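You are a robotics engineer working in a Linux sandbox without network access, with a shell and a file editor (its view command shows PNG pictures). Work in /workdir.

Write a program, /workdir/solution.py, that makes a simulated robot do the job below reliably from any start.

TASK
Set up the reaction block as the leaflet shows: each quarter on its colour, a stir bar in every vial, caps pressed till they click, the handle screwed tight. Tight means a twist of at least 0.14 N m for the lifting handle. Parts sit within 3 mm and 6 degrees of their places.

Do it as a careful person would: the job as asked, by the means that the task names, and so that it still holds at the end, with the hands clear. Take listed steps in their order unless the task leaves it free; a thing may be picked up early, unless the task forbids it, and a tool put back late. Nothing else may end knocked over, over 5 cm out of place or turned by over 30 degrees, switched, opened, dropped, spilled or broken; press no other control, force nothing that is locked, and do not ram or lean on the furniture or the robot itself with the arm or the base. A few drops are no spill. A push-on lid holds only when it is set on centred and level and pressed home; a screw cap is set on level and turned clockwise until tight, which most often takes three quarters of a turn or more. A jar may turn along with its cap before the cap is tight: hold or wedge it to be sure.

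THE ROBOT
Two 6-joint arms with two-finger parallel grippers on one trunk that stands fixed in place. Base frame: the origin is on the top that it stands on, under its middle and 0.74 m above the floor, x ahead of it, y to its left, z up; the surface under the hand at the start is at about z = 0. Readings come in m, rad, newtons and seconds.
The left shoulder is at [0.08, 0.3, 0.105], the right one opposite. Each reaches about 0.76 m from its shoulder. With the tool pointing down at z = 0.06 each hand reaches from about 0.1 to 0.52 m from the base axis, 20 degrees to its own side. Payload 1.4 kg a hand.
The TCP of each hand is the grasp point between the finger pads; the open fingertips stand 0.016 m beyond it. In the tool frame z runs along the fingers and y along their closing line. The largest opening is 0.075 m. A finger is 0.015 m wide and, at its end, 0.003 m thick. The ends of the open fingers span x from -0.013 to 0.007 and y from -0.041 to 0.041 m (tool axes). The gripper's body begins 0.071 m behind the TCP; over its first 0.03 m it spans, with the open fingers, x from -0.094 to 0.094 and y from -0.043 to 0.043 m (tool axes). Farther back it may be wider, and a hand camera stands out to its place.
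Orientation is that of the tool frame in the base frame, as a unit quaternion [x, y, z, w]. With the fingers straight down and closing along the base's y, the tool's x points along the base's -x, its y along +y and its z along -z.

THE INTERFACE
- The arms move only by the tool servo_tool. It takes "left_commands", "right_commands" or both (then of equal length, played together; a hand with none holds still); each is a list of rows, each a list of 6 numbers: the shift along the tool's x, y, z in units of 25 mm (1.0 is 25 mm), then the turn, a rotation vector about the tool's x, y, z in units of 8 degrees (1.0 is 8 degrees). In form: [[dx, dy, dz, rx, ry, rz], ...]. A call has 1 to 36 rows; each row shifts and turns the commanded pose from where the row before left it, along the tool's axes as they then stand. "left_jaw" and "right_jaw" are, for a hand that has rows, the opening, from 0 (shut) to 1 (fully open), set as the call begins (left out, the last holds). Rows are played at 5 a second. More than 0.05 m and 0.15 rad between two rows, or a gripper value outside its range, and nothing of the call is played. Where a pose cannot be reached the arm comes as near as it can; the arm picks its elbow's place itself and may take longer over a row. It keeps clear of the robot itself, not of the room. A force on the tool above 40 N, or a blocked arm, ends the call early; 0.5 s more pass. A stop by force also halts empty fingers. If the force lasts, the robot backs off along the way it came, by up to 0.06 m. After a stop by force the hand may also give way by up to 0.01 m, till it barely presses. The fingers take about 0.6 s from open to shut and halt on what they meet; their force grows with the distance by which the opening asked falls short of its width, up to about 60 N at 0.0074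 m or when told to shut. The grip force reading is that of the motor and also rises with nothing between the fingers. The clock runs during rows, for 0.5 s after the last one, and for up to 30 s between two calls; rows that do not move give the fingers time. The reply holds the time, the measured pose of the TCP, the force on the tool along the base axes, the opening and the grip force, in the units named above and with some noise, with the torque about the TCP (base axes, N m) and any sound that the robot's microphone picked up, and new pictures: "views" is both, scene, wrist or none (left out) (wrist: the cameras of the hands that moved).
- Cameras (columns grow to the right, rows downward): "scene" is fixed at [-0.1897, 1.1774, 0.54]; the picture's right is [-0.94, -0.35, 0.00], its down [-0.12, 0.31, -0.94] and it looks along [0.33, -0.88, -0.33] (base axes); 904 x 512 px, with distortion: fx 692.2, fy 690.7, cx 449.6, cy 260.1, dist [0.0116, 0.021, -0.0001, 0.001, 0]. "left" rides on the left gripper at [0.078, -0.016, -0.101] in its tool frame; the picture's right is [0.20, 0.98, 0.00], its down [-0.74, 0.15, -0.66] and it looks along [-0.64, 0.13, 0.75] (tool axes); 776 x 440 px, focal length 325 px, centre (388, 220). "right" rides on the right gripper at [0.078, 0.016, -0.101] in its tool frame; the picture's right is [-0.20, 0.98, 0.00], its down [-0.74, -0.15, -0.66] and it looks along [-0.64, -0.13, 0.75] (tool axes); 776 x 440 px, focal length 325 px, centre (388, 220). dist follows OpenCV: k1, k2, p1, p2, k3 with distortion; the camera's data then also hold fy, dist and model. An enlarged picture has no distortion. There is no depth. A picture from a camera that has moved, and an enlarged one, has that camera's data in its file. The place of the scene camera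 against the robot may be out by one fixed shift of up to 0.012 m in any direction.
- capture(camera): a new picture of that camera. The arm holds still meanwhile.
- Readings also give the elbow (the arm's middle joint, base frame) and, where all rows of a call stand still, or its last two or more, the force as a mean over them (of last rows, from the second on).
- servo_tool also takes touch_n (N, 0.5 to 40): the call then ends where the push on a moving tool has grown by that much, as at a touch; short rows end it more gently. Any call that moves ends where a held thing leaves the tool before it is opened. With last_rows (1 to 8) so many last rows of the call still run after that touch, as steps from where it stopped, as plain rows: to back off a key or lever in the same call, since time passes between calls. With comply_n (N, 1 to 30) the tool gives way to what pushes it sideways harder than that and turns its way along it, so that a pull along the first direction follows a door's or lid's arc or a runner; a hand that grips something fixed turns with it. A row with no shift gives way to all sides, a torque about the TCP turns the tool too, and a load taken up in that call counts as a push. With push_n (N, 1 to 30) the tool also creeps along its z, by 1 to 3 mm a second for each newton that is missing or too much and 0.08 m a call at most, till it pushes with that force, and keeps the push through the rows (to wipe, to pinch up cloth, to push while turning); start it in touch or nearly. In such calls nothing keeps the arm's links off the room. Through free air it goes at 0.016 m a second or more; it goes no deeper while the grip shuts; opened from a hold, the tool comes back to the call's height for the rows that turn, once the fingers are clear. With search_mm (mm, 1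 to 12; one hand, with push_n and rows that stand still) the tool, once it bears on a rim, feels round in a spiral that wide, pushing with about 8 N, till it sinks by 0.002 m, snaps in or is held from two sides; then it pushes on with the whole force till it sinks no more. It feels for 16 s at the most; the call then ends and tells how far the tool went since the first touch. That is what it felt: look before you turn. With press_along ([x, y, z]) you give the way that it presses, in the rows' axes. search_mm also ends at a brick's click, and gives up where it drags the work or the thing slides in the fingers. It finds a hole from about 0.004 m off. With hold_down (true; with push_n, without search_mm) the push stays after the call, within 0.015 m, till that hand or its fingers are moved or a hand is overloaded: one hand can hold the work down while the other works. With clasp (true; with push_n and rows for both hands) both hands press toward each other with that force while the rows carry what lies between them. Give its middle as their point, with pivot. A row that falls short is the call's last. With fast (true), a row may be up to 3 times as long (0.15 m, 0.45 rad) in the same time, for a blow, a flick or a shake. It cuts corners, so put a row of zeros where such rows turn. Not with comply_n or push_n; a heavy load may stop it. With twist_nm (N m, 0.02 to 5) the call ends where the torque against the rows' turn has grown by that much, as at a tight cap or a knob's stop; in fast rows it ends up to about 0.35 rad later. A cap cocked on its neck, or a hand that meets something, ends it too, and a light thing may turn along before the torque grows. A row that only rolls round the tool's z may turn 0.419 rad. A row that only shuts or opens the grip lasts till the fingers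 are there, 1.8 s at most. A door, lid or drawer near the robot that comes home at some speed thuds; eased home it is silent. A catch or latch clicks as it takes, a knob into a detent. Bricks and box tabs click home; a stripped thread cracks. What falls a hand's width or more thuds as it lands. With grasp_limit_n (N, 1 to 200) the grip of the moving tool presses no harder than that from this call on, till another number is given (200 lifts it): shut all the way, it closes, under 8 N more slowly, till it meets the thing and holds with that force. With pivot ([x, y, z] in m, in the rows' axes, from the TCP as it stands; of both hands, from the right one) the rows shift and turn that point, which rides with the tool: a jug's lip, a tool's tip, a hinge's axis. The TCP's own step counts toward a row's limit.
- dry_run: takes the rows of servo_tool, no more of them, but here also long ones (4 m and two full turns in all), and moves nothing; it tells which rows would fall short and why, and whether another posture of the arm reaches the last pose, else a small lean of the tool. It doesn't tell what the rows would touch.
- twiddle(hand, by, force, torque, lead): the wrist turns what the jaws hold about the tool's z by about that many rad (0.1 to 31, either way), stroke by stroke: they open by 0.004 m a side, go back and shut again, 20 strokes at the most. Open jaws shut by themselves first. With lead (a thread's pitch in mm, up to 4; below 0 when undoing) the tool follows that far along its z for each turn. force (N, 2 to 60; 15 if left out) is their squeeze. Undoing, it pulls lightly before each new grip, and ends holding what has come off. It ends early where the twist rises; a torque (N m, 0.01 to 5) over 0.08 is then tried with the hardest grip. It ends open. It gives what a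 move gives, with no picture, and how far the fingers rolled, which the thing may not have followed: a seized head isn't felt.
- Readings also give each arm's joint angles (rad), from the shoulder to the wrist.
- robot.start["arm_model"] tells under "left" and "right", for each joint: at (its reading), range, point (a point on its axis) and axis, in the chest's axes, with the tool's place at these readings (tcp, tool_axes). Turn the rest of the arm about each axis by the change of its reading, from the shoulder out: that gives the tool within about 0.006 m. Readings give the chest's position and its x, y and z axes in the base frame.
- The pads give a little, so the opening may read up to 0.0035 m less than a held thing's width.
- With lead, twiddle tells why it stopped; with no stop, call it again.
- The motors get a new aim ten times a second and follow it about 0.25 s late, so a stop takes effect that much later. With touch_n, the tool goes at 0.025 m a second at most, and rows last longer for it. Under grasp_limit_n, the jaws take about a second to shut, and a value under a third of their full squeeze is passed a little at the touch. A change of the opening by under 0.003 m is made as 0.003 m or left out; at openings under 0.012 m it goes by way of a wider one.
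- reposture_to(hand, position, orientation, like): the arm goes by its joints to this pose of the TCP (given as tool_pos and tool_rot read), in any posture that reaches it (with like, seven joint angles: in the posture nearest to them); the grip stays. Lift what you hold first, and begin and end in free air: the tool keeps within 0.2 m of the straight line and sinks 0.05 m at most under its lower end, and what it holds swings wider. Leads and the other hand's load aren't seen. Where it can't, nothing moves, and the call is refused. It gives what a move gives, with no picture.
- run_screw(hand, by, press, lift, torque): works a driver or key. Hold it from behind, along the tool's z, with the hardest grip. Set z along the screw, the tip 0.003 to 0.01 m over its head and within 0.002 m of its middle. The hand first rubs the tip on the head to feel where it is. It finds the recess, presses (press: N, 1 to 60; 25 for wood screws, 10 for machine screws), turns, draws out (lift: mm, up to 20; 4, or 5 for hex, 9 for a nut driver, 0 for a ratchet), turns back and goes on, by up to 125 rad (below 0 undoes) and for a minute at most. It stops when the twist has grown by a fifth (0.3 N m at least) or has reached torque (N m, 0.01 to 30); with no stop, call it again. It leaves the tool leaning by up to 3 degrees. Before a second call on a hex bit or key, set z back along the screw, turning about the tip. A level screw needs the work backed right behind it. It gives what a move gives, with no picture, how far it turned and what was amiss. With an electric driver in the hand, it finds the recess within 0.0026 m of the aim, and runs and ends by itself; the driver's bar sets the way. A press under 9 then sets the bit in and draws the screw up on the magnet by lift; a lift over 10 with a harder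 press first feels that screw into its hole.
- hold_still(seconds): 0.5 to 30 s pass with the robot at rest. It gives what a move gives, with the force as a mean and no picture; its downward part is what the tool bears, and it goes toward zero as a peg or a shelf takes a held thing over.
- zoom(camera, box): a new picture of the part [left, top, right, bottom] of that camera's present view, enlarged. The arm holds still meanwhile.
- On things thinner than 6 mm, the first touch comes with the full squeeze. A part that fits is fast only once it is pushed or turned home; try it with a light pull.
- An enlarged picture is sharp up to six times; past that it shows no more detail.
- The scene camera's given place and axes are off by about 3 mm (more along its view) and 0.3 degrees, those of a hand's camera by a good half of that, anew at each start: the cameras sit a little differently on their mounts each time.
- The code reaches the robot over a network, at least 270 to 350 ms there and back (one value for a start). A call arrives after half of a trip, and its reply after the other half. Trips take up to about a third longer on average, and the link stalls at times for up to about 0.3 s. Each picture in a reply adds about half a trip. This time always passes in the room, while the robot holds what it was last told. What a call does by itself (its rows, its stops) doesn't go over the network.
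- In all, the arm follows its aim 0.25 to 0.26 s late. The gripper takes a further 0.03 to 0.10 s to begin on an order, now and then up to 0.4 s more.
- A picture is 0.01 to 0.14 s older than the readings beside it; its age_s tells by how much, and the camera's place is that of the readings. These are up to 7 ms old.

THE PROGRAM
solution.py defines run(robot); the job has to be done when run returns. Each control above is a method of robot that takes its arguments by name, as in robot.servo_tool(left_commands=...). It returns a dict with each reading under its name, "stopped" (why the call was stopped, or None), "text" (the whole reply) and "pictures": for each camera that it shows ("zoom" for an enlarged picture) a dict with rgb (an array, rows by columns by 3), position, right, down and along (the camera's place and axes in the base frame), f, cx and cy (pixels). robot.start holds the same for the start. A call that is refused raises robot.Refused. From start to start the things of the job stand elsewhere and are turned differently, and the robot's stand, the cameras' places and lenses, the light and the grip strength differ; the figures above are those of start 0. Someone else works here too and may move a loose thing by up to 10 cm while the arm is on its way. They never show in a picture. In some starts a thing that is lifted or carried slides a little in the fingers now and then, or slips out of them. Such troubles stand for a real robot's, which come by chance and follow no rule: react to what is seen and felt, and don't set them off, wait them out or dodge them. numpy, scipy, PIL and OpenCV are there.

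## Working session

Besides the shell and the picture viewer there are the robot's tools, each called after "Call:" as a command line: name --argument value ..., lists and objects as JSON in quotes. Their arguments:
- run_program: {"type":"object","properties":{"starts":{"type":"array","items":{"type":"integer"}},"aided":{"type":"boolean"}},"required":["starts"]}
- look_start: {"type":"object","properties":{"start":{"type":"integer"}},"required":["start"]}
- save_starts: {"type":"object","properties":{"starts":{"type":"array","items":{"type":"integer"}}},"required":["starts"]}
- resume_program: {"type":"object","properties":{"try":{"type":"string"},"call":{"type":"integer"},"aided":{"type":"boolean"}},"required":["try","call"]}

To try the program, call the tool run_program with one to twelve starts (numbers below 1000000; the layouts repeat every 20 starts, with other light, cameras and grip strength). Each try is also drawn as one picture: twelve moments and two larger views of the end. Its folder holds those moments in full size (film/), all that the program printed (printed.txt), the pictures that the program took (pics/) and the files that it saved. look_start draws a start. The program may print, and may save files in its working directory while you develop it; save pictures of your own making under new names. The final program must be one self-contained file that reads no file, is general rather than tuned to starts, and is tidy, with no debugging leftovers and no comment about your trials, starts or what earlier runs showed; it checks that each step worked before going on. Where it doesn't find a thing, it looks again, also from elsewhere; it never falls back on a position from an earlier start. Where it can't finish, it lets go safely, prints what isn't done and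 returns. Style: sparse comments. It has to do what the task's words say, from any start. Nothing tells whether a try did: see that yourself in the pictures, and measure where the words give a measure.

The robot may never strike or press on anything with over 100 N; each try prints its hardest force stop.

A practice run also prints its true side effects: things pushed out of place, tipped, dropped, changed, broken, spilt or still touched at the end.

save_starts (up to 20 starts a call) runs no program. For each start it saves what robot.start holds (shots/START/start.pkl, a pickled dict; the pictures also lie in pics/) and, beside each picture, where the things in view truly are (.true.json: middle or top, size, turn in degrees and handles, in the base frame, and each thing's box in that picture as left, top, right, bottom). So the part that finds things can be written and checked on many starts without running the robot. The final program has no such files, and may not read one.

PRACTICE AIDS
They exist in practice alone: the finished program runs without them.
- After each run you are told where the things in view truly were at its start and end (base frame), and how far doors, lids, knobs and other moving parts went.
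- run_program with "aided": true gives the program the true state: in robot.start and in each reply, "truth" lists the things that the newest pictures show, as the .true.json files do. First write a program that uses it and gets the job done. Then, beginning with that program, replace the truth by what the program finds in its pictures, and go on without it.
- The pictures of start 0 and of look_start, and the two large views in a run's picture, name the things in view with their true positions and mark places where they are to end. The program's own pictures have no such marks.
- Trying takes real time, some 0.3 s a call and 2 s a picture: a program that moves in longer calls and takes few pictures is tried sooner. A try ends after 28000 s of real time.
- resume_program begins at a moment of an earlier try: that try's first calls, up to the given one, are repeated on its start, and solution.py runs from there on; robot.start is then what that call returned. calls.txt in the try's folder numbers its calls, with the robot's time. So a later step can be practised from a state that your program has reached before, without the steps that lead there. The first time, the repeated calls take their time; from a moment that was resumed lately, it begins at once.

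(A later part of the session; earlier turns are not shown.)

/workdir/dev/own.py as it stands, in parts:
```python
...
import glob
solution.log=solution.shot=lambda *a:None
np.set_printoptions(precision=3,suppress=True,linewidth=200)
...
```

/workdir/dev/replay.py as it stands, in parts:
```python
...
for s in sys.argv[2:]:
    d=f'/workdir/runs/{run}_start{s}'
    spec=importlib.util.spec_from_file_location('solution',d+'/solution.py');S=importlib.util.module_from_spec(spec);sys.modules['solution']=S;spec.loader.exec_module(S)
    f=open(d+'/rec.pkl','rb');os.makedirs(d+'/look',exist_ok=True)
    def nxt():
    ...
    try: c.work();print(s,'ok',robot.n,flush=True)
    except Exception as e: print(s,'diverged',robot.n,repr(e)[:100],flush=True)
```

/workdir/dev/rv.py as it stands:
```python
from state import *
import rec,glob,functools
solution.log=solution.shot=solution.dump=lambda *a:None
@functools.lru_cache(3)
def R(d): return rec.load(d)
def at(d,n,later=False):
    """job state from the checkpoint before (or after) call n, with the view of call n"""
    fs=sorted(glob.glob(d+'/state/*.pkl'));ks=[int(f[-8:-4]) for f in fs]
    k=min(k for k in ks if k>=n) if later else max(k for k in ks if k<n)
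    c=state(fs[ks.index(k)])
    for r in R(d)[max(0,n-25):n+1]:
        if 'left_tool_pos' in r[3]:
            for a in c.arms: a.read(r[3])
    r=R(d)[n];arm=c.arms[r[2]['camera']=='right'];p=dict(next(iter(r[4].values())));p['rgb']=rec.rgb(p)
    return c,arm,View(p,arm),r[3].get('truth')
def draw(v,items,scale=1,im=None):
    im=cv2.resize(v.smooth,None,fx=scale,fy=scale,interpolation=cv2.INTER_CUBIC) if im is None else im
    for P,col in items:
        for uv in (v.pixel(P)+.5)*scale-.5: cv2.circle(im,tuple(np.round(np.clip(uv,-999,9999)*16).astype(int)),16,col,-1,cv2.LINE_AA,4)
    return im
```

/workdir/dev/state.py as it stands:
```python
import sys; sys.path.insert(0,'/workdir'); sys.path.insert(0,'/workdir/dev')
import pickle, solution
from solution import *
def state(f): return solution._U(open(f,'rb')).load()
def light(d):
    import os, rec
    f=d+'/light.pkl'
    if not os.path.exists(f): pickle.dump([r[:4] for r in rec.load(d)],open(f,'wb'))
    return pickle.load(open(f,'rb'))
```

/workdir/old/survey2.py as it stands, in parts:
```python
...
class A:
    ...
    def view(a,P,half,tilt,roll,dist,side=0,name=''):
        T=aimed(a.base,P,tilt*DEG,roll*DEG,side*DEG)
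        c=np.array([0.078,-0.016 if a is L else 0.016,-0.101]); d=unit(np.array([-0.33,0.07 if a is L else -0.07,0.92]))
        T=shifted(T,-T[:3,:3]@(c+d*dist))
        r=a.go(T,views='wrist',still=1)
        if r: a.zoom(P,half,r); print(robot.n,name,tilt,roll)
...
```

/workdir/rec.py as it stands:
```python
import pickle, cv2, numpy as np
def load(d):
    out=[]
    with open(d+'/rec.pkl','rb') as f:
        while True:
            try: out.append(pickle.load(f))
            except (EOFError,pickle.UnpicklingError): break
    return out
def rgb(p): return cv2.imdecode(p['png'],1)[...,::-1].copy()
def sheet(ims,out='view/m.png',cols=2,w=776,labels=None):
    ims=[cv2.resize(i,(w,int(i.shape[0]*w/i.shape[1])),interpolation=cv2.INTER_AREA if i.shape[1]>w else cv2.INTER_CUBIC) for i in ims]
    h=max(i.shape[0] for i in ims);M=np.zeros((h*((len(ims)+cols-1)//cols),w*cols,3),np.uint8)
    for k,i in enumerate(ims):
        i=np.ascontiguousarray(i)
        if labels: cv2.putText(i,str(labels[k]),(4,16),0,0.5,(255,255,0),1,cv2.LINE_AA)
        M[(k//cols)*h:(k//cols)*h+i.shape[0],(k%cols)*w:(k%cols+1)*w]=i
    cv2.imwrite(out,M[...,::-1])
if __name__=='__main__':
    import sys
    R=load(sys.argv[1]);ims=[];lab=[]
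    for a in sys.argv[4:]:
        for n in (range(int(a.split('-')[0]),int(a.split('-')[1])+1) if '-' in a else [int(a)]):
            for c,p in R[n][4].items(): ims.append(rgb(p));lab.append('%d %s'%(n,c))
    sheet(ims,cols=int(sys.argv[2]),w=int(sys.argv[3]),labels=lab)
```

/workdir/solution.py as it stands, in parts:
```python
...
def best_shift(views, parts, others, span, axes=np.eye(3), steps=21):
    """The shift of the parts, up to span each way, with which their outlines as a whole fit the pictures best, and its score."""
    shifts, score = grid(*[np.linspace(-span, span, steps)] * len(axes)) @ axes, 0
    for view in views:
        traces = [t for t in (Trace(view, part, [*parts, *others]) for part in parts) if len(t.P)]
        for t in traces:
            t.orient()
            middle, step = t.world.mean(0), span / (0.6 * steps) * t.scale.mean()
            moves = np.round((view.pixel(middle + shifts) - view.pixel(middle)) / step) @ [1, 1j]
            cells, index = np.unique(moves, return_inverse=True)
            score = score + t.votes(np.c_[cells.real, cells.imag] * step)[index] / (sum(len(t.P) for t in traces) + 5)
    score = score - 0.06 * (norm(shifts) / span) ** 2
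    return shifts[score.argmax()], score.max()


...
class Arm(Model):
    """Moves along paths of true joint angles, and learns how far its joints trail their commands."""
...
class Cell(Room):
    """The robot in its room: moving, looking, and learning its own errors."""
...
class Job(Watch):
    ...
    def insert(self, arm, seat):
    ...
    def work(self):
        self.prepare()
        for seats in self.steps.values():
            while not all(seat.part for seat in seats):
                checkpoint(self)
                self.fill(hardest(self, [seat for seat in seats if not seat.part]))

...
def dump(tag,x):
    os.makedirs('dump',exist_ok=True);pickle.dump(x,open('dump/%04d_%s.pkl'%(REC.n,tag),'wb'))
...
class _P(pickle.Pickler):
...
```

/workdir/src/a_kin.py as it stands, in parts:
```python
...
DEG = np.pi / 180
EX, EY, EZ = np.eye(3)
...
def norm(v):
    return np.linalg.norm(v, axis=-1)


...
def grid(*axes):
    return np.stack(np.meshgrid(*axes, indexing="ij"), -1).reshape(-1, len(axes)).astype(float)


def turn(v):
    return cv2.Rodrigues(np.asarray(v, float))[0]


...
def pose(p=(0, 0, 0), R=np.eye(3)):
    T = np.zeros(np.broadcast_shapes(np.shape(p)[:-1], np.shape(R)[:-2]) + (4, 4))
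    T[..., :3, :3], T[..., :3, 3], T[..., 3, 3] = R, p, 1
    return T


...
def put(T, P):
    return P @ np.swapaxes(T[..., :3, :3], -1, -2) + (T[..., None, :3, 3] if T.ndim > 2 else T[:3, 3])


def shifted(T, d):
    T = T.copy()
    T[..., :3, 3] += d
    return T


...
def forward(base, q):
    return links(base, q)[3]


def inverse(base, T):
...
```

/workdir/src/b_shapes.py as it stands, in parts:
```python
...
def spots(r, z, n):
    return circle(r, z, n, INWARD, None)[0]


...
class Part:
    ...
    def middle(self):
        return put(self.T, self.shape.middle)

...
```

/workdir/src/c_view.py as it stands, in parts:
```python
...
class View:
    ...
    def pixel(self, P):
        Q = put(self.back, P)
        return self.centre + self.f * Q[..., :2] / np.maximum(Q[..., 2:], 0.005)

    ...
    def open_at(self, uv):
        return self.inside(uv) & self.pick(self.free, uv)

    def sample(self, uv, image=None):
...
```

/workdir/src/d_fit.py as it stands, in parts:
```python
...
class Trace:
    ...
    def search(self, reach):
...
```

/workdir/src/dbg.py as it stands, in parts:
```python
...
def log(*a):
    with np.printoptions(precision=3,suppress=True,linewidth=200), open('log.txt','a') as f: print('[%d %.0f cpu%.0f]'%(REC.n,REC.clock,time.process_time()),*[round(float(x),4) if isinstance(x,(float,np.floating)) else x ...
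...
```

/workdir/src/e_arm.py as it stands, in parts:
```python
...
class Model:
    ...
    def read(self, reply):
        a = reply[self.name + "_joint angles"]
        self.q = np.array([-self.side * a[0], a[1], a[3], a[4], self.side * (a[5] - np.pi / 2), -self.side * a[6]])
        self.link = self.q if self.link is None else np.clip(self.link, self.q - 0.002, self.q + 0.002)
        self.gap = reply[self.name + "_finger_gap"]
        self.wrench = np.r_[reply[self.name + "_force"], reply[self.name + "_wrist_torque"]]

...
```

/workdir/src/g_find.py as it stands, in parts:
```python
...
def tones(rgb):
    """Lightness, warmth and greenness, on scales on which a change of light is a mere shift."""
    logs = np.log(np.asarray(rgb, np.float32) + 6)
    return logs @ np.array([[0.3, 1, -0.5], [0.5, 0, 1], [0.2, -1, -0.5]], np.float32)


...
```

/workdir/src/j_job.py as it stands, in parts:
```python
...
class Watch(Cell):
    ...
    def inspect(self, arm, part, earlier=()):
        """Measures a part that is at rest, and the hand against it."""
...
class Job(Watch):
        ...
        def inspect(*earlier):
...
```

```bash
cd /workdir; grep -h "] gap" runs/01[67]*/log.txt | awk '{print $6, $5}' | sort | awk '{k=$1; if(k!=p){printf "\n%s:",k;p=k} printf " %s",$2*1000}' | cut -c1-700; echo; python3 - <<'E'
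import re,glob,numpy as np
rows=[]
for f in glob.glob('/workdir/runs/01[67]*/log.txt'):
    for l in open(f):
        if 'at grasp' in l:
            v=re.findall(r'\[([^\]]*)\]',l)
            a,b=[np.array(x.split(),float) for x in v[1:3]]
            rows.append(np.r_[a,b])
R=np.array(rows);n0=np.linalg.norm(R[:,:3],axis=1);n1=np.linalg.norm(R[:,3:],axis=1)
print(len(R),np.percentile(n0,[50,80,90,95,99]),np.percentile(n1,[50,80,90,95,99]))
ch=abs(n0-n1)>1e-3
print(ch.sum(),(n1>n0)[ch].sum(),np.percentile(n0[ch],[10,50,90]),np.percentile(n1[ch],[10,50,90]))
for r in R[(n1>3)&(n0<6)]: print(r)
E
```

```text
0.0092: 6.8 6.9 7 7 7 7 7 7.1 7.2 7.2 7.3 7.4 7.5 7.6 7.7 7.9 8 8.1 8.1 8.2 8.3 8.3
0.0093: 7.2 8 8.3
0.0129: 11 11.2
0.013: 11.7 11.8 11.8 11.8 11.8 11.8 11.8 11.8 11.8 11.8 11.9 11.9 11.9 11.9 11.9 11.9 12 12 12
0.0131: 9.9 10.4 10.4 10.8 10.8 10.9 10.9 11 11 11 11.2 11.2 11.2 11.3 11.4 11.4 11.4 11.5 11.5 11.6 11.6 11.7 11.7 11.7 11.7 11.7 11.7 11.8 11.8 11.8 11.8 11.8 11.9 11.9 11.9 11.9 11.9 12 12 12.1 12.1 12.1 12.1 12.1 12.1 12.2 12.2 12.2 12.2 12.2 12.2 12.4 12.5 12.5 12.6 12.6 12.9
0.0141: 12.3 12.7 12.7 13 13 13.3 13.3 13.5 13.5 13.5 13.6 13.7 13.9 13.9 14.3 14.7 14.9
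0.0145: 12.6 12.7 13 13 13 13.1 13.3 13.3 13.4 13.4 13.5 13.6 13.8 13.8 13.8 13.9 13.9 13.9 13.9 14 14.1 14.1 14.1 14.1 14.2 14.2 14.3 14.3 14.3 14.3 14.4 14.4 14.4 14.4 14.4 14.5 14.8 14.9 15.2
0.0152: 14.3 15.6 15.6
0.018: 0 0 0 0 0 0 0 0 15.8 17 17 17 17 17 17 17 17 17 17 17 17.1 17.1 17.1 17.1 17.1 17.1 17.1 17.1 17.2 17.2 17.2 17.2 17.2 17.2 17.2 17.2 17.2 17.2 17.2 17.2 17.2 17.2 17.2 17.2 17.2 17.2 17.2 17.2 17.2 17.2 17.2 17.3 17.3 17.3 17.3 17.3 17.3 17.3 17.3 17.3 17.3 17.3 17.3 17.3 17.3 17.3 17.3 17.3 17.3 17.3 17.3 17.3 17.3 17.3 17.3 17.4 17.4 17.4 17.4 17.4 17.4 17.4 17.4 17.4 17.4 17.4 17.4 17.4 17.4 17.4 17.4 17.4 17.4 17.4 17.4 17.5 17.5 17.5 17.5 17.5 17.5 17.5 17.5 17.7
0.0272: 25.5 25.5 25.5 25.6 25.6 25.6 25.7 25.7 25.7 25.7 25.7 25.7 25.7 25.7 25.8 25.8 25.8 25.8 25.8 25.8 25.9 25.9 25.9 26 26 26 26 26 26 26 26 26 26 26 26.1 26.1 26.1 26.1 26.1 26.1 26.2 26.2 26.2 26.2 26.2 26.3 26.3 26.3 26.3 26.4 26.4 26.4 26.4 26.4 26.4 26.4 26.4 26.4 26.4 26.4 26.4 26.4 26.4 26.4 26.4 26.4 26.5 26.5 26.5 26.5 26.5 26.5 26.5 26.5 26.5 26.5 26.6 26.6 26.6 26.6 26.6 26.6 26.6 26.6 26.6 26.6 26.6 26.6 26.6 26.6 26.6 26.6 26.6 26.6 26.6 26.6 26.6 26.6 26.7 26.7 26.7 26.7 26.7 26.7 26.7 26.8 26.8 26.8 27 27
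0.028: 26.6 26.7 26.7 26.7 26.7 26.7 26.8 26.8 26.9 26.9 26.9 27 27 27 27 27 27 27 27 27 27 27 27.1 27.1
0.0338: 30.8 31.8 31.9 31.9 31.9 31.9 31.9 32 32 32 32 32.1 32.1 32.1 32.1 32.1 32.1 32.1 32.2 32.2 32.2 32.2 32.2 32.2 32.2 32.2 32.2 32.2 32.2 32.2 32.3 32.3 32.3 32.3 32.3 32.3 32.3 32.3 32.3 32.3 32.3 32.3 32.3 32.3 32.3 32.3 32.3 32.3 32.3 32.3 32.3 32.4 32.4 32.4 32.4 32.4 32.4 32.5 32.5 32.5 32.5 32.5 32.5 32.5 32.5 32.5 32.5 32.5 32.5 32.5 32.5 32.6 32.6 32.6 32.6 32.6 32.6 32.6 32.6 32.7 32.7

514 [1.37061704 2.27339353 3.41597918 5.57816379 9.40323612] [1.23374272 1.753636   2.50428237 5.25076913 9.40323612]
118 14 [1.82178256 2.48233719 4.80476751] [0.72536847 1.36019539 4.61313118]
[-1.552  0.792  3.406 -1.161  0.448  3.372]
[-0.08   1.339 -2.305 -0.286  0.311 -5.319]
[ 1.962 -2.088  0.507  0.372  3.011 -1.96 ]
[-3.000e-03 -2.208e+00  1.110e+00  4.240e-01  2.724e+00 -3.193e+00]
[0.079 2.286 2.62  0.052 1.767 3.067]
[ 1.304 -1.111 -0.512 -0.474 -2.265 -2.239]
[1.488 0.774 4.178 1.541 0.704 4.178]
[-1.807 -1.611  5.168 -1.742 -1.729  4.59 ]
[-0.44  -0.168  4.034 -0.13  -0.45   4.054]
[-0.393 -1.277  3.898  0.081 -0.664  3.88 ]
[-0.407 -1.007  4.514 -0.435 -0.994  4.514]
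[-1.491 -2.082  5.    -1.583 -1.565  5.073]
[ 0.386  0.174  4.866 -0.108  0.039  4.746]
[ 0.304 -0.592  4.724  0.896 -0.481  4.786]
[ 0.318 -0.354  5.257  0.329  0.121  5.081]
[-0.243  3.075 -2.213 -1.108  1.608 -3.726]
[-1.485  0.728 -1.879 -1.791  2.346 -3.849]
[ 0.33  -1.885  5.075  0.442 -0.966  4.43 ]
[1.941 0.891 5.543 2.293 0.34  5.365]
[ 1.24  -0.62   4.786  0.847 -0.409  4.72 ]
[-0.659  1.001  5.436 -0.429  0.348  5.355]
[-0.504  0.701  5.651 -0.447  0.984  5.652]
[ 0.138 -1.435  5.411  0.862 -1.579  4.798]
[ 1.168 -1.341  4.777  0.521  0.183  3.627]
```

```bash
cd /workdir/dev; cat > tr1.py <<'E'
from state import *
np.set_printoptions(precision=1,suppress=True,linewidth=200)
d='../runs/017_start28';L=light(d)
c=state(d+'/state/0422.pkl');a=c.arms[0]
print(a.friction*1e3,a.sag*1e3,a.params[12:18]*1e3)
cmd=a.command.copy()
for r in L[423:436]:
    q0=a.q.copy()
    if r[1]=='servo_tool' and 'left_commands' in r[2]:
        T=forward(a.base,cmd)
        for row in r[2]['left_commands']:
            T=T@pose(np.array(row[:3])*.025,turn(np.array(row[3:])*8*DEG))
        c0=cmd;cmd=inverse(a.base,T)
        a.read(r[3])
        print(r[0],len(r[2]['left_commands']),'dcmd',(cmd-c0)*1e3,'dq',(a.q-q0)*1e3,'cmd-q',(cmd-a.q)*1e3,'q',np.degrees(a.q))
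E
python3 tr1.py
```

```text
[4.2 7.7 8.5 6.8 6.4 5. ] [ 3.  -3.1 -0.9  0.4 -2.5  0.8] [ 2.   0.2  0.6 -0.   0.8  0.4]
423 19 dcmd [-974.1   24.3  160.9 -447.   745.9  333.2] dq [-969.   17.  143. -434.  742.  342.] cmd-q [-6.1 11.1  9.5 -6.9 12.8 -4. ] q [-61.8  13.3  92.2  57.4  24.7 -58.6]
425 5 dcmd [ -59.3   90.8   85.2 -143.2   78.1   50. ] dq [ -61.   87.   93. -149.   78.   42.] cmd-q [-4.3 14.9  1.8 -1.1 12.9  3.9] q [-65.3  18.3  97.5  48.9  29.2 -56.2]
427 3 dcmd [ 31.5  41.5   0.  -36.    4.6  11.4] dq [ 26.  46.   3. -34.   9.  11.] cmd-q [ 1.2 10.4 -1.2 -3.1  8.5  4.3] q [-63.8  20.9  97.7  46.9  29.7 -55.6]
428 2 dcmd [-13.3 -15.8 -15.2   0.   -0.   -0. ] dq [-5.  0. -2. -4.  0.  5.] cmd-q [ -7.1  -5.4 -14.5   0.9   8.5  -0.7] q [-64.1  20.9  97.6  46.7  29.7 -55.3]
429 2 dcmd [-2.3 -1.6 -1.5 11.7  0.   0. ] dq [-8. -2. -1.  0.  2.  0.] cmd-q [ -1.4  -5.1 -15.   12.6   6.5  -0.7] q [-64.6  20.8  97.5  46.7  29.8 -55.3]
430 2 dcmd [ 13.7  -0.   -1.    2.7 -12.5  -0. ] dq [  6.   2. -13.  12.  -5.   0.] cmd-q [ 6.3 -7.1 -3.   3.3 -1.  -0.7] q [-64.2  20.9  96.8  47.4  29.5 -55.3]
431 4 dcmd [ 24.1  53.4  46.1 -90.3  -8.2  25. ] dq [ 23.  40.  28. -78.   1.  17.] cmd-q [  7.4   6.3  15.1  -9.  -10.2   7.3] q [-62.9  23.2  98.4  42.9  29.6 -54.3]
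432 2 dcmd [  3.3 -17.7   7.5  -4.2  -4.6   4.2] dq [  5.  -2.  18. -14.  -7.   9.] cmd-q [ 5.8 -9.4  4.6  0.9 -7.7  2.6] q [-62.6  23.1  99.4  42.1  29.2 -53.8]
433 2 dcmd [  0.   -2.2 -17.8  14.7  -0.    0. ] dq [ 4.  2. -4.  9. -1.  0.] cmd-q [  1.8 -13.5  -9.1   6.5  -6.7   2.6] q [-62.4  23.2  99.2  42.6  29.1 -53.8]
434 1 dcmd [ 0.  0. -0.  0.  0.  0.] dq [0. 0. 0. 0. 0. 2.] cmd-q [  1.8 -13.5  -9.1   6.5  -6.7   0.6] q [-62.4  23.2  99.2  42.6  29.1 -53.7]
435 5 dcmd [-61.9 -63.2 -59.9 141.5  30.1 -57.2] dq [-56. -63. -61. 139.  14. -49.] cmd-q [ -4.1 -13.7  -8.    9.1   9.4  -7.7] q [-65.6  19.6  95.7  50.6  29.9 -56.5]
```

```bash
cd /workdir/dev; cat > rp.py <<'E'
import sys,os,importlib.util,pickle
sys.path.insert(0,'/workdir');import rec
def replay(run,s,hook):
    d=f'/workdir/runs/{run}_start{s}'
    spec=importlib.util.spec_from_file_location('solution',d+'/solution.py');S=importlib.util.module_from_spec(spec);sys.modules['solution']=S;spec.loader.exec_module(S)
    f=open(d+'/rec.pkl','rb')
    def nxt():
        n,name,k,r,pics=pickle.load(f);r=dict(r);r['pictures']={c:dict(p,rgb=rec.rgb(p)) for c,p in pics.items()};return n,name,k,r
    class Fake(S.Recorder):
        def __init__(s):
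            s.n=0;s.clock=0;s.start=nxt()[3];s.Refused=KeyError;S.REC=s
        def __getattr__(s,name):
            def g(**k):
                s.n,nm,kk,r=nxt()
                assert nm==name,(s.n,nm,name)
                if r.get('truth') and r['pictures']: s.true=r['truth']
                return r
            return g
    S.log=S.shot=S.checkpoint=lambda *a:None
    robot=Fake();c=S.Job(robot);hook(S,c,robot,d)
    try: c.work();print(s,'ok',robot.n,flush=True)
    except Exception as e: print(s,'diverged',robot.n,repr(e)[:100],flush=True)
E
cat > tr2.py <<'E'
from rp import *
import numpy as np
rows=[]
def hook(S,c,robot,d):
    trim=S.Arm.trim
    def spy(a,T):
        g=S.inverse(a.base,T);e=g-a.angles;ex=a.command-a.strain-a.sag-a.q;s0=a.sense.copy();c0=a.command.copy();fr=a.friction.copy()
        trim(a,T)
        rows.append((int(s),robot.n,sys._getframe(2).f_code.co_name,e,ex,s0,a.command-c0,fr,g-a.angles,a.params[12:18].copy()))
    S.Arm.trim=spy
    look=S.Cell.look;os.makedirs(d+'/look',exist_ok=True)
    def spy2(self,arm,points=None):
        v=look(self,arm,points);f=sys._getframe(1)
        if f.f_code.co_name=='inspect' and isinstance(f.f_locals['part'].shape,S.Bar):
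            keep=self.views,self.level;self.views,self.level=[],None
            with open(d+'/look/%04d_bar.pkl'%robot.n,'wb') as o: S._P(o).dump((self,arm,f.f_locals['part'],f.f_locals['earlier'],v))
            self.views,self.level=keep
        return v
    S.Cell.look=spy2
for s in sys.argv[2:]: replay('017',s,hook)
pickle.dump(rows,open('trim%s.pkl'%sys.argv[1],'wb'))
E
export OMP_NUM_THREADS=1 OPENBLAS_NUM_THREADS=1; (timeout 560 python3 tr2.py a 28 22 24 26 &  timeout 560 python3 tr2.py b 27 29 30 31; wait)
```

```text
28 diverged 662 Hopeless(Trouble('the grip failed'))
27 ok 637
22 ok 589
29 ok 642
24 ok 640
30 ok 587
26 ok 663
31 ok 634
```

```bash
cd /workdir/dev; cat > tr3.py <<'E'
import pickle,numpy as np
np.set_printoptions(precision=2,suppress=True,linewidth=200)
R=pickle.load(open('trima.pkl','rb'))+pickle.load(open('trimb.pkl','rb'))
print(len(R))
S=np.array([r[0] for r in R]);who=np.array([r[2] for r in R])
e,ex,s0,dc,fr,e1,pl=[np.array([r[k] for r in R])*(1 if k==5 else 1e3) for k in range(3,10)]
print({w:int((who==w).sum()) for w in set(who)})
for s in sorted(set(S)): print(s,(S==s).sum(),'before',np.sqrt((e[S==s]**2).mean(0)),'after',np.sqrt((e1[S==s]**2).mean(0)),'fr',fr[S==s].mean(0))
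print('all',np.sqrt((e**2).mean(0)),np.sqrt((e1**2).mean(0)))
# moved = e - e1 ; model: new excess beyond friction
for j in range(6):
    mv=(e-e1)[:,j];x=ex[:,j]+dc[:,j]
    best=min(((np.sqrt(((mv-g*(x-np.clip(x,-k*fr[:,j],k*fr[:,j])))**2).mean()),k,g) for k in np.arange(.3,1.3,.05) for g in np.arange(.3,1.5,.05)))
    out=[]
    for name,m in (('none',dc[:,j]==0),('same',(dc[:,j]!=0)&(np.sign(e[:,j])==s0[:,j])),('rev',(dc[:,j]!=0)&(np.sign(e[:,j])!=s0[:,j]))):
        sg=np.sign(e[m,j]) if name!='none' else s0[m,j]
        A=np.c_[np.ones(m.sum()),e[m,j]*sg,ex[m,j]*sg-s0[m,j]*sg*fr[m,j]];y=e1[m,j]*sg
        w=np.linalg.lstsq(A,y,rcond=None)[0]
        out.append('%s n%d rms %.1f -> %.1f %s'%(name,m.sum(),np.sqrt((y**2).mean()),np.std(y-A@w),w))
    print(j,'rms move %.2f'%np.sqrt((mv**2).mean()),np.array(best),' | '.join(out))
E
python3 tr3.py
```

```text
667
{np.str_('lower'): 18, np.str_('take'): 126, np.str_('line_up'): 523}
22 80 before [4.11 7.09 8.91 8.81 7.01 4.47] after [2.01 4.51 5.78 5.19 3.87 3.5 ] fr [ 3.41 10.87  8.75  6.9   5.77  5.49]
24 80 before [2.79 6.05 9.4  8.32 5.3  3.84] after [1.22 4.37 5.64 4.86 3.04 2.96] fr [ 4.02 11.2   9.22  6.52  5.54  5.52]
26 94 before [1.87 4.76 7.25 6.46 3.51 3.04] after [1.34 3.62 4.76 4.32 2.52 2.46] fr [ 3.95 11.42  9.46  5.6   5.37  4.82]
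27 97 before [2.73 4.21 6.75 5.28 3.93 3.51] after [1.88 2.95 6.07 3.95 2.86 2.43] fr [3.36 9.73 8.3  6.25 5.24 5.98]
28 88 before [2.93 5.33 7.66 7.42 3.49 4.21] after [1.91 3.95 5.92 5.25 2.39 3.02] fr [ 4.04 10.22  8.76  6.34  5.81  5.65]
29 88 before [ 2.84 10.3  18.19 14.67  6.01  3.93] after [ 2.07  8.35 15.58 11.95  3.85  3.27] fr [ 3.48 10.95  8.53  5.98  5.73  6.1 ]
30 61 before [3.82 4.99 7.48 6.63 6.11 4.54] after [2.26 2.8  4.64 3.87 4.09 3.29] fr [4.42 9.68 7.91 6.37 5.26 5.37]
31 79 before [3.27 4.31 6.94 6.16 4.3  3.63] after [1.68 2.95 5.39 4.69 2.6  2.78] fr [ 4.11 11.28  8.94  5.88  5.76  5.7 ]
all [3.06 6.2  9.81 8.47 5.02 3.88] [1.81 4.57 7.64 6.12 3.17 2.96]
0 rms move 2.61 [1.66 0.6  0.4 ] none n203 rms 1.4 -> 1.1 [-0.67  1.02 -0.21] | same n275 rms 2.0 -> 1.6 [-0.17  0.36 -0.21] | rev n189 rms 1.9 -> 1.4 [-0.38  0.59 -0.28]
1 rms move 4.90 [3.03 0.65 0.45] none n90 rms 2.5 -> 2.1 [-1.45  1.49 -0.19] | same n352 rms 3.9 -> 3.3 [-1.04  0.47 -0.3 ] | rev n225 rms 6.0 -> 2.7 [-0.59  0.82 -0.38]
2 rms move 8.20 [4.68 0.6  0.65] none n91 rms 3.3 -> 2.4 [-2.47  1.57 -0.28] | same n313 rms 6.3 -> 4.9 [-2.53  0.54 -0.46] | rev n263 rms 9.8 -> 5.1 [-0.42  0.78 -0.83]
3 rms move 7.27 [3.94 0.3  0.55] none n118 rms 4.0 -> 3.3 [-2.2   1.12 -0.21] | same n283 rms 5.5 -> 4.4 [-2.71  0.59 -0.39] | rev n266 rms 7.3 -> 4.1 [-1.91  0.77 -0.53]
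4 rms move 3.79 [2.38 0.9  0.55] none n288 rms 1.8 -> 1.4 [-0.66  0.98 -0.11] | same n245 rms 3.7 -> 2.6 [ 0.29  0.44 -0.27] | rev n134 rms 4.1 -> 2.6 [-0.16  0.55 -0.46]
5 rms move 3.54 [2.11 0.65 0.6 ] none n504 rms 2.6 -> 1.6 [-1.01  0.95 -0.19] | same n93 rms 3.8 -> 3.1 [-0.82  0.46 -0.54] | rev n70 rms 3.9 -> 3.1 [ 0.4   0.48 -0.54]
```

```bash
cd /workdir/dev; cat > bar3.py <<'E'
from rv import *
np.set_printoptions(precision=2,suppress=True,linewidth=200)
def stand(view,part):
    inner,outer=grid((-0.0015,0,0.0015),np.linspace(-0.005,0.005,5),[0.002]),np.vstack([spots(r,-0.004,16) for r in (0.014,0.019)])
    def pale(P):
        uv=view.pixel(put(part.T,P));l,w,g=tones(view.sample(uv[view.open_at(uv)])).T
        return l,abs(w)+abs(g)
    (li,ti),(lo,to)=pale(inner),pale(outer)
    if not len(li) or not len(lo): return None
    return np.array([np.percentile(li,70)-np.median(lo),np.median(ti),np.median(to),np.percentile(li-1.2*ti,70)-np.median(lo-1.2*to),np.percentile(li,70)])
class A: pass
for f in sorted(glob.glob('../runs/017_start*/look/*_bar.pkl')):
    c,arm,part,earlier,v=state(f)
    c.look=lambda *a:v;c.seek=lambda *a:None;solution.tr=lambda *a:''
    z=part.middle[2]
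    try: c.inspect(arm,part,earlier);m='ok'
    except Moved: m='moved'
    print(f[8:19],f[-12:-8],m,len(earlier),'%.2f'%part.match,part.points,'z %.1f %.1f'%(z*1e3,part.middle[2]*1e3),stand(v,part))
E
python3 bar3.py > /tmp/b3.txt; grep start28 /tmp/b3.txt | head -24; grep -v start28 /tmp/b3.txt | awk '{print $1,$2,$3,$4,$5,$6,$8,$9,$10,$11,$12,$13,$14,$15,$16}' | sort -k8 -n | cut -c5- | (head -8; echo; tail -5); python3 - <<'E'
import re,numpy as np
V=np.array([re.search(r'\[(.*)\]',l).group(1).split() for l in open('/tmp/b3.txt') if 'start28' not in l and '[' in l],float);print(len(V),V.min(0),V.max(0))
E
```

```text
017_start28 0396 ok 0 0.72 32 z 17.7 18.2 [0.64 0.04 0.12 0.74 4.98]
017_start28 0398 ok 1 0.72 65 z 18.2 19.2 [0.7  0.03 0.12 0.79 5.02]
017_start28 0424 ok 0 0.82 34 z 18.0 17.9 [0.74 0.02 0.12 0.86 5.22]
017_start28 0426 ok 1 0.76 67 z 17.9 18.8 [0.69 0.03 0.13 0.82 5.06]
017_start28 0437 moved 0 0.00 8 z 17.7 17.7 None
017_start28 0442 ok 0 0.58 33 z 16.7 16.5 [0.06 0.13 0.12 0.06 4.51]
017_start28 0444 ok 1 0.58 66 z 16.5 16.2 [0.08 0.13 0.13 0.09 4.54]
017_start28 0456 moved 0 0.32 33 z 18.8 18.8 [0.02 0.13 0.13 0.03 4.57]
017_start28 0465 ok 0 0.68 30 z 14.3 13.9 [0.66 0.02 0.12 0.78 5.29]
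017_start28 0467 ok 1 0.74 63 z 13.9 10.9 [0.63 0.02 0.13 0.76 4.85]
017_start28 0476 moved 0 0.05 33 z 17.1 17.1 [0.03 0.12 0.13 0.05 4.54]
017_start28 0481 ok 0 0.70 34 z 13.8 14.4 [0.27 0.04 0.22 0.5  5.17]
017_start28 0483 ok 1 0.73 66 z 14.4 14.8 [0.3  0.04 0.22 0.52 5.26]
017_start28 0490 ok 0 0.79 21 z 11.9 12.2 [0.65 0.04 0.12 0.76 5.21]
017_start28 0492 ok 1 0.82 54 z 12.2 11.8 [0.64 0.04 0.13 0.75 4.96]
017_start28 0502 ok 0 0.74 32 z 10.8 9.9 [0.28 0.04 0.23 0.51 5.06]
017_start28 0504 ok 1 0.74 66 z 9.9 8.6 [0.32 0.03 0.22 0.55 5.15]
017_start28 0519 ok 0 0.87 33 z 3.7 5.0 [0.19 0.03 0.2  0.42 5.07]
017_start28 0547 ok 0 0.76 34 z 12.6 10.2 [0.66 0.03 0.12 0.77 5.2 ]
017_start28 0549 ok 1 0.90 66 z 10.2 8.8 [0.65 0.03 0.13 0.77 5.1 ]
017_start28 0555 ok 0 0.86 33 z 8.8 8.6 [0.66 0.03 0.13 0.78 5.04]
017_start28 0562 ok 0 0.72 33 z 14.3 10.5 [0.65 0.03 0.13 0.77 5.15]
017_start28 0572 ok 0 0.78 33 z 12.8 10.1 [0.68 0.03 0.13 0.8  5.07]
017_start28 0580 ok 0 0.68 34 z 12.4 11.5 [0.63 0.02 0.12 0.75 5.06]
start27 0444 ok 0 0.73 31 12.8 13.4 [0.66 0.01 0.14 0.82 5.18]  
start29 0429 ok 0 0.86 34 14.4 14.0 [0.69 0.02 0.13 0.83 5.18]  
start29 0431 ok 1 0.89 66 14.0 14.3 [0.58 0.02 0.13 0.72 5.1 ] 
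start29 0455 ok 0 0.71 31 13.8 14.4 [0.67 0.02 0.12 0.8 5.38]  
start24 0452 ok 0 0.84 29 14.4 14.7 [0.62 0.03 0.12 0.73 5.26]  
start27 0446 ok 1 0.78 64 13.4 14.9 [0.62 0.02 0.13 0.77 5.14]  
start31 0438 ok 0 0.83 33 14.7 14.9 [0.66 0.01 0.13 0.8 5.04]  
start29 0410 ok 1 0.83 65 15.4 15.0 [0.66 0.01 0.14 0.81 4.95]  

53 [0.51 0.   0.11 0.65 4.93] [0.8  0.03 0.14 0.94 5.38]
```

```bash
cd /workdir/dev; cat > bar4.py <<'E'
from rv import *
np.set_printoptions(precision=2,suppress=True,linewidth=200)
solution.tr=lambda *a:''
solution.postures=lambda part:[(part.T,None,1)]+[(shifted(part.T,(z-part.middle[2])*EZ),None,1) for z in (.0037,.0097,.0177)]
for f in sorted(glob.glob('../runs/017_start*/look/*_bar.pkl')):
    c,arm,part,earlier,v=state(f)
    c.look=lambda *a:v;c.seek=lambda *a:None
    z=part.middle[2]
    try: c.inspect(arm,part,earlier);m='ok'
    except Moved: continue
    if 'start28' in f or len(earlier): print(f[17:19],f[-12:-8],len(earlier),'z %.1f'%(z*1e3),np.array([x[0] for x in part.fits]),np.array([x[1][2,3]*1e3 for x in part.fits]).round(1))
E
python3 bar4.py
```

```text
22 0351 1 z 20.5 [0.31 0.25 0.22 0.27] [21.1  7.  12.6 18.9]
22 0377 1 z 20.3 [0.29 0.21 0.24 0.28] [19.8  6.4 11.4 17.9]
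22 0425 1 z 17.9 [0.23 0.14 0.18 0.22] [18.1  5.8 11.6 18. ]
24 0403 1 z 17.2 [0.27 0.24 0.26 0.27] [17.3  4.5 11.  17.7]
24 0432 1 z 17.7 [0.28 0.26 0.27 0.28] [17.9 12.4 15.  17.9]
24 0454 1 z 14.7 [0.24 0.19 0.25 0.25] [16.2  6.8 12.9 18.2]
26 0400 1 z 16.3 [0.25 0.16 0.23 0.25] [16.4  5.7 11.4 17.5]
26 0455 1 z 15.4 [0.27 0.29 0.3  0.27] [15.9 11.  13.6 16.5]
26 0479 1 z 15.9 [0.3  0.22 0.23 0.3 ] [16.3 10.6 13.5 16.8]
27 0373 1 z 15.5 [0.26 0.22 0.24 0.27] [15.3  5.3 10.7 17.2]
27 0395 1 z 16.3 [0.25 0.22 0.22 0.26] [15.4  6.6 11.6 16.1]
27 0420 1 z 15.3 [0.27 0.3  0.25 0.26] [15.1 10.7 13.3 15.8]
27 0446 1 z 13.4 [0.29 0.23 0.26 0.3 ] [14.9 10.5 13.5 16.5]
28 0396 0 z 17.7 [0.18 0.21 0.15 0.18] [18.2  3.7  9.6 18.3]
28 0398 1 z 18.2 [0.27 0.32 0.28 0.25] [19.2  4.   8.8 18.6]
28 0424 0 z 18.0 [0.19 0.25 0.26 0.23] [17.9  4.9 10.1 18.1]
28 0426 1 z 17.9 [0.31 0.24 0.28 0.31] [18.8 11.5 14.7 18.7]
28 0442 0 z 16.7 [0.08 0.1  0.09 0.08] [16.5  3.7  9.7 17.5]
28 0444 1 z 16.5 [0.11 0.12 0.11 0.11] [16.2  5.   9.8 17.1]
28 0465 0 z 14.3 [0.15 0.27 0.19 0.14] [13.9  3.1  9.4 17.4]
28 0467 1 z 13.9 [0.18 0.3  0.23 0.19] [10.9  3.2  8.  14.8]
28 0481 0 z 13.8 [0.17 0.16 0.14 0.2 ] [14.4  3.3 10.3 18. ]
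28 0483 1 z 14.4 [0.27 0.27 0.21 0.28] [14.8  1.9 10.7 17.4]
28 0490 0 z 11.9 [0.25 0.15 0.23 0.23] [12.2  4.4 10.2 17.1]
28 0492 1 z 12.2 [0.31 0.25 0.29 0.33] [11.8  6.1  9.9 16.2]
28 0502 0 z 10.8 [0.22 0.24 0.23 0.15] [ 9.9  4.4  9.  16.9]
28 0504 1 z 9.9 [0.3  0.23 0.3  0.24] [ 8.6  4.2  8.5 14. ]
28 0519 0 z 3.7 [0.15 0.15 0.19 0.08] [ 5.   5.   8.9 17.2]
28 0547 0 z 12.6 [0.27 0.29 0.3  0.11] [10.2  5.8  8.9 16.3]
28 0549 1 z 10.2 [0.39 0.38 0.39 0.31] [ 8.8  6.8  8.7 10.9]
28 0555 0 z 8.8 [0.29 0.25 0.29 0.1 ] [ 8.6  6.3  8.9 15.8]
28 0562 0 z 14.3 [0.22 0.26 0.29 0.12] [10.5  6.1  8.6 17.4]
28 0572 0 z 12.8 [0.26 0.25 0.29 0.12] [10.1  6.3  9.  16.3]
28 0580 0 z 12.4 [0.18 0.29 0.23 0.12] [11.5  3.6  8.5 17.1]
28 0582 1 z 11.5 [0.28 0.37 0.32 0.16] [ 9.3  3.6  7.5 16.3]
28 0592 0 z 10.8 [0.14 0.19 0.14 0.12] [10.2  3.   8.7 17.6]
28 0603 0 z 10.9 [0.26 0.23 0.26 0.25] [10.3  3.7  9.5 16.9]
28 0605 1 z 10.3 [0.31 0.27 0.3  0.29] [ 9.9  6.8  9.6 16.2]
28 0612 0 z 9.9 [0.28 0.27 0.28 0.1 ] [ 8.7  6.2  8.6 15.9]
28 0620 0 z 14.1 [0.14 0.28 0.21 0.12] [13.3  3.5  8.4 17.2]
28 0622 1 z 13.3 [0.23 0.37 0.31 0.17] [11.   3.5  7.3 16.7]
28 0631 0 z 10.6 [0.3  0.31 0.3  0.13] [ 9.2  5.4  8.8 16.6]
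28 0633 1 z 9.2 [0.39 0.38 0.38 0.29] [ 9.1  7.8  9.2 11.2]
28 0642 0 z 13.7 [0.19 0.25 0.24 0.12] [10.4  6.7  9.  17.4]
28 0651 0 z 13.4 [0.15 0.29 0.2  0.12] [12.6  3.3  8.4 17.3]
28 0653 1 z 12.6 [0.22 0.37 0.29 0.17] [10.4  3.2  7.2 16.9]
29 0384 1 z 15.6 [0.27 0.23 0.24 0.31] [16.7  3.6 10.5 19.1]
29 0410 1 z 15.4 [0.28 0.24 0.23 0.29] [15.   7.4 12.6 16. ]
29 0431 1 z 14.0 [0.27 0.27 0.27 0.27] [14.3 11.  13.  16. ]
29 0457 1 z 14.4 [0.27 0.21 0.23 0.28] [15.3 10.1 13.2 16.5]
30 0366 1 z 17.5 [0.25 0.21 0.22 0.25] [18.4  7.8 12.3 18.6]
30 0385 1 z 18.2 [0.29 0.21 0.21 0.29] [18.7  7.3 14.3 18.5]
30 0408 1 z 17.0 [0.24 0.28 0.27 0.24] [17.   5.8 10.7 17.4]
30 0432 1 z 15.9 [0.28 0.29 0.28 0.26] [16.2 11.5 14.3 16.8]
31 0412 1 z 17.6 [0.25 0.23 0.22 0.25] [17.3  4.9 11.2 17.4]
31 0440 1 z 14.9 [0.25 0.21 0.22 0.25] [15.9  5.8 12.4 17.8]
31 0462 1 z 17.6 [0.29 0.19 0.24 0.29] [18.7  9.6 14.4 18.7]
31 0485 1 z 17.5 [0.3  0.24 0.24 0.3 ] [18.  10.3 14.7 18. ]
```

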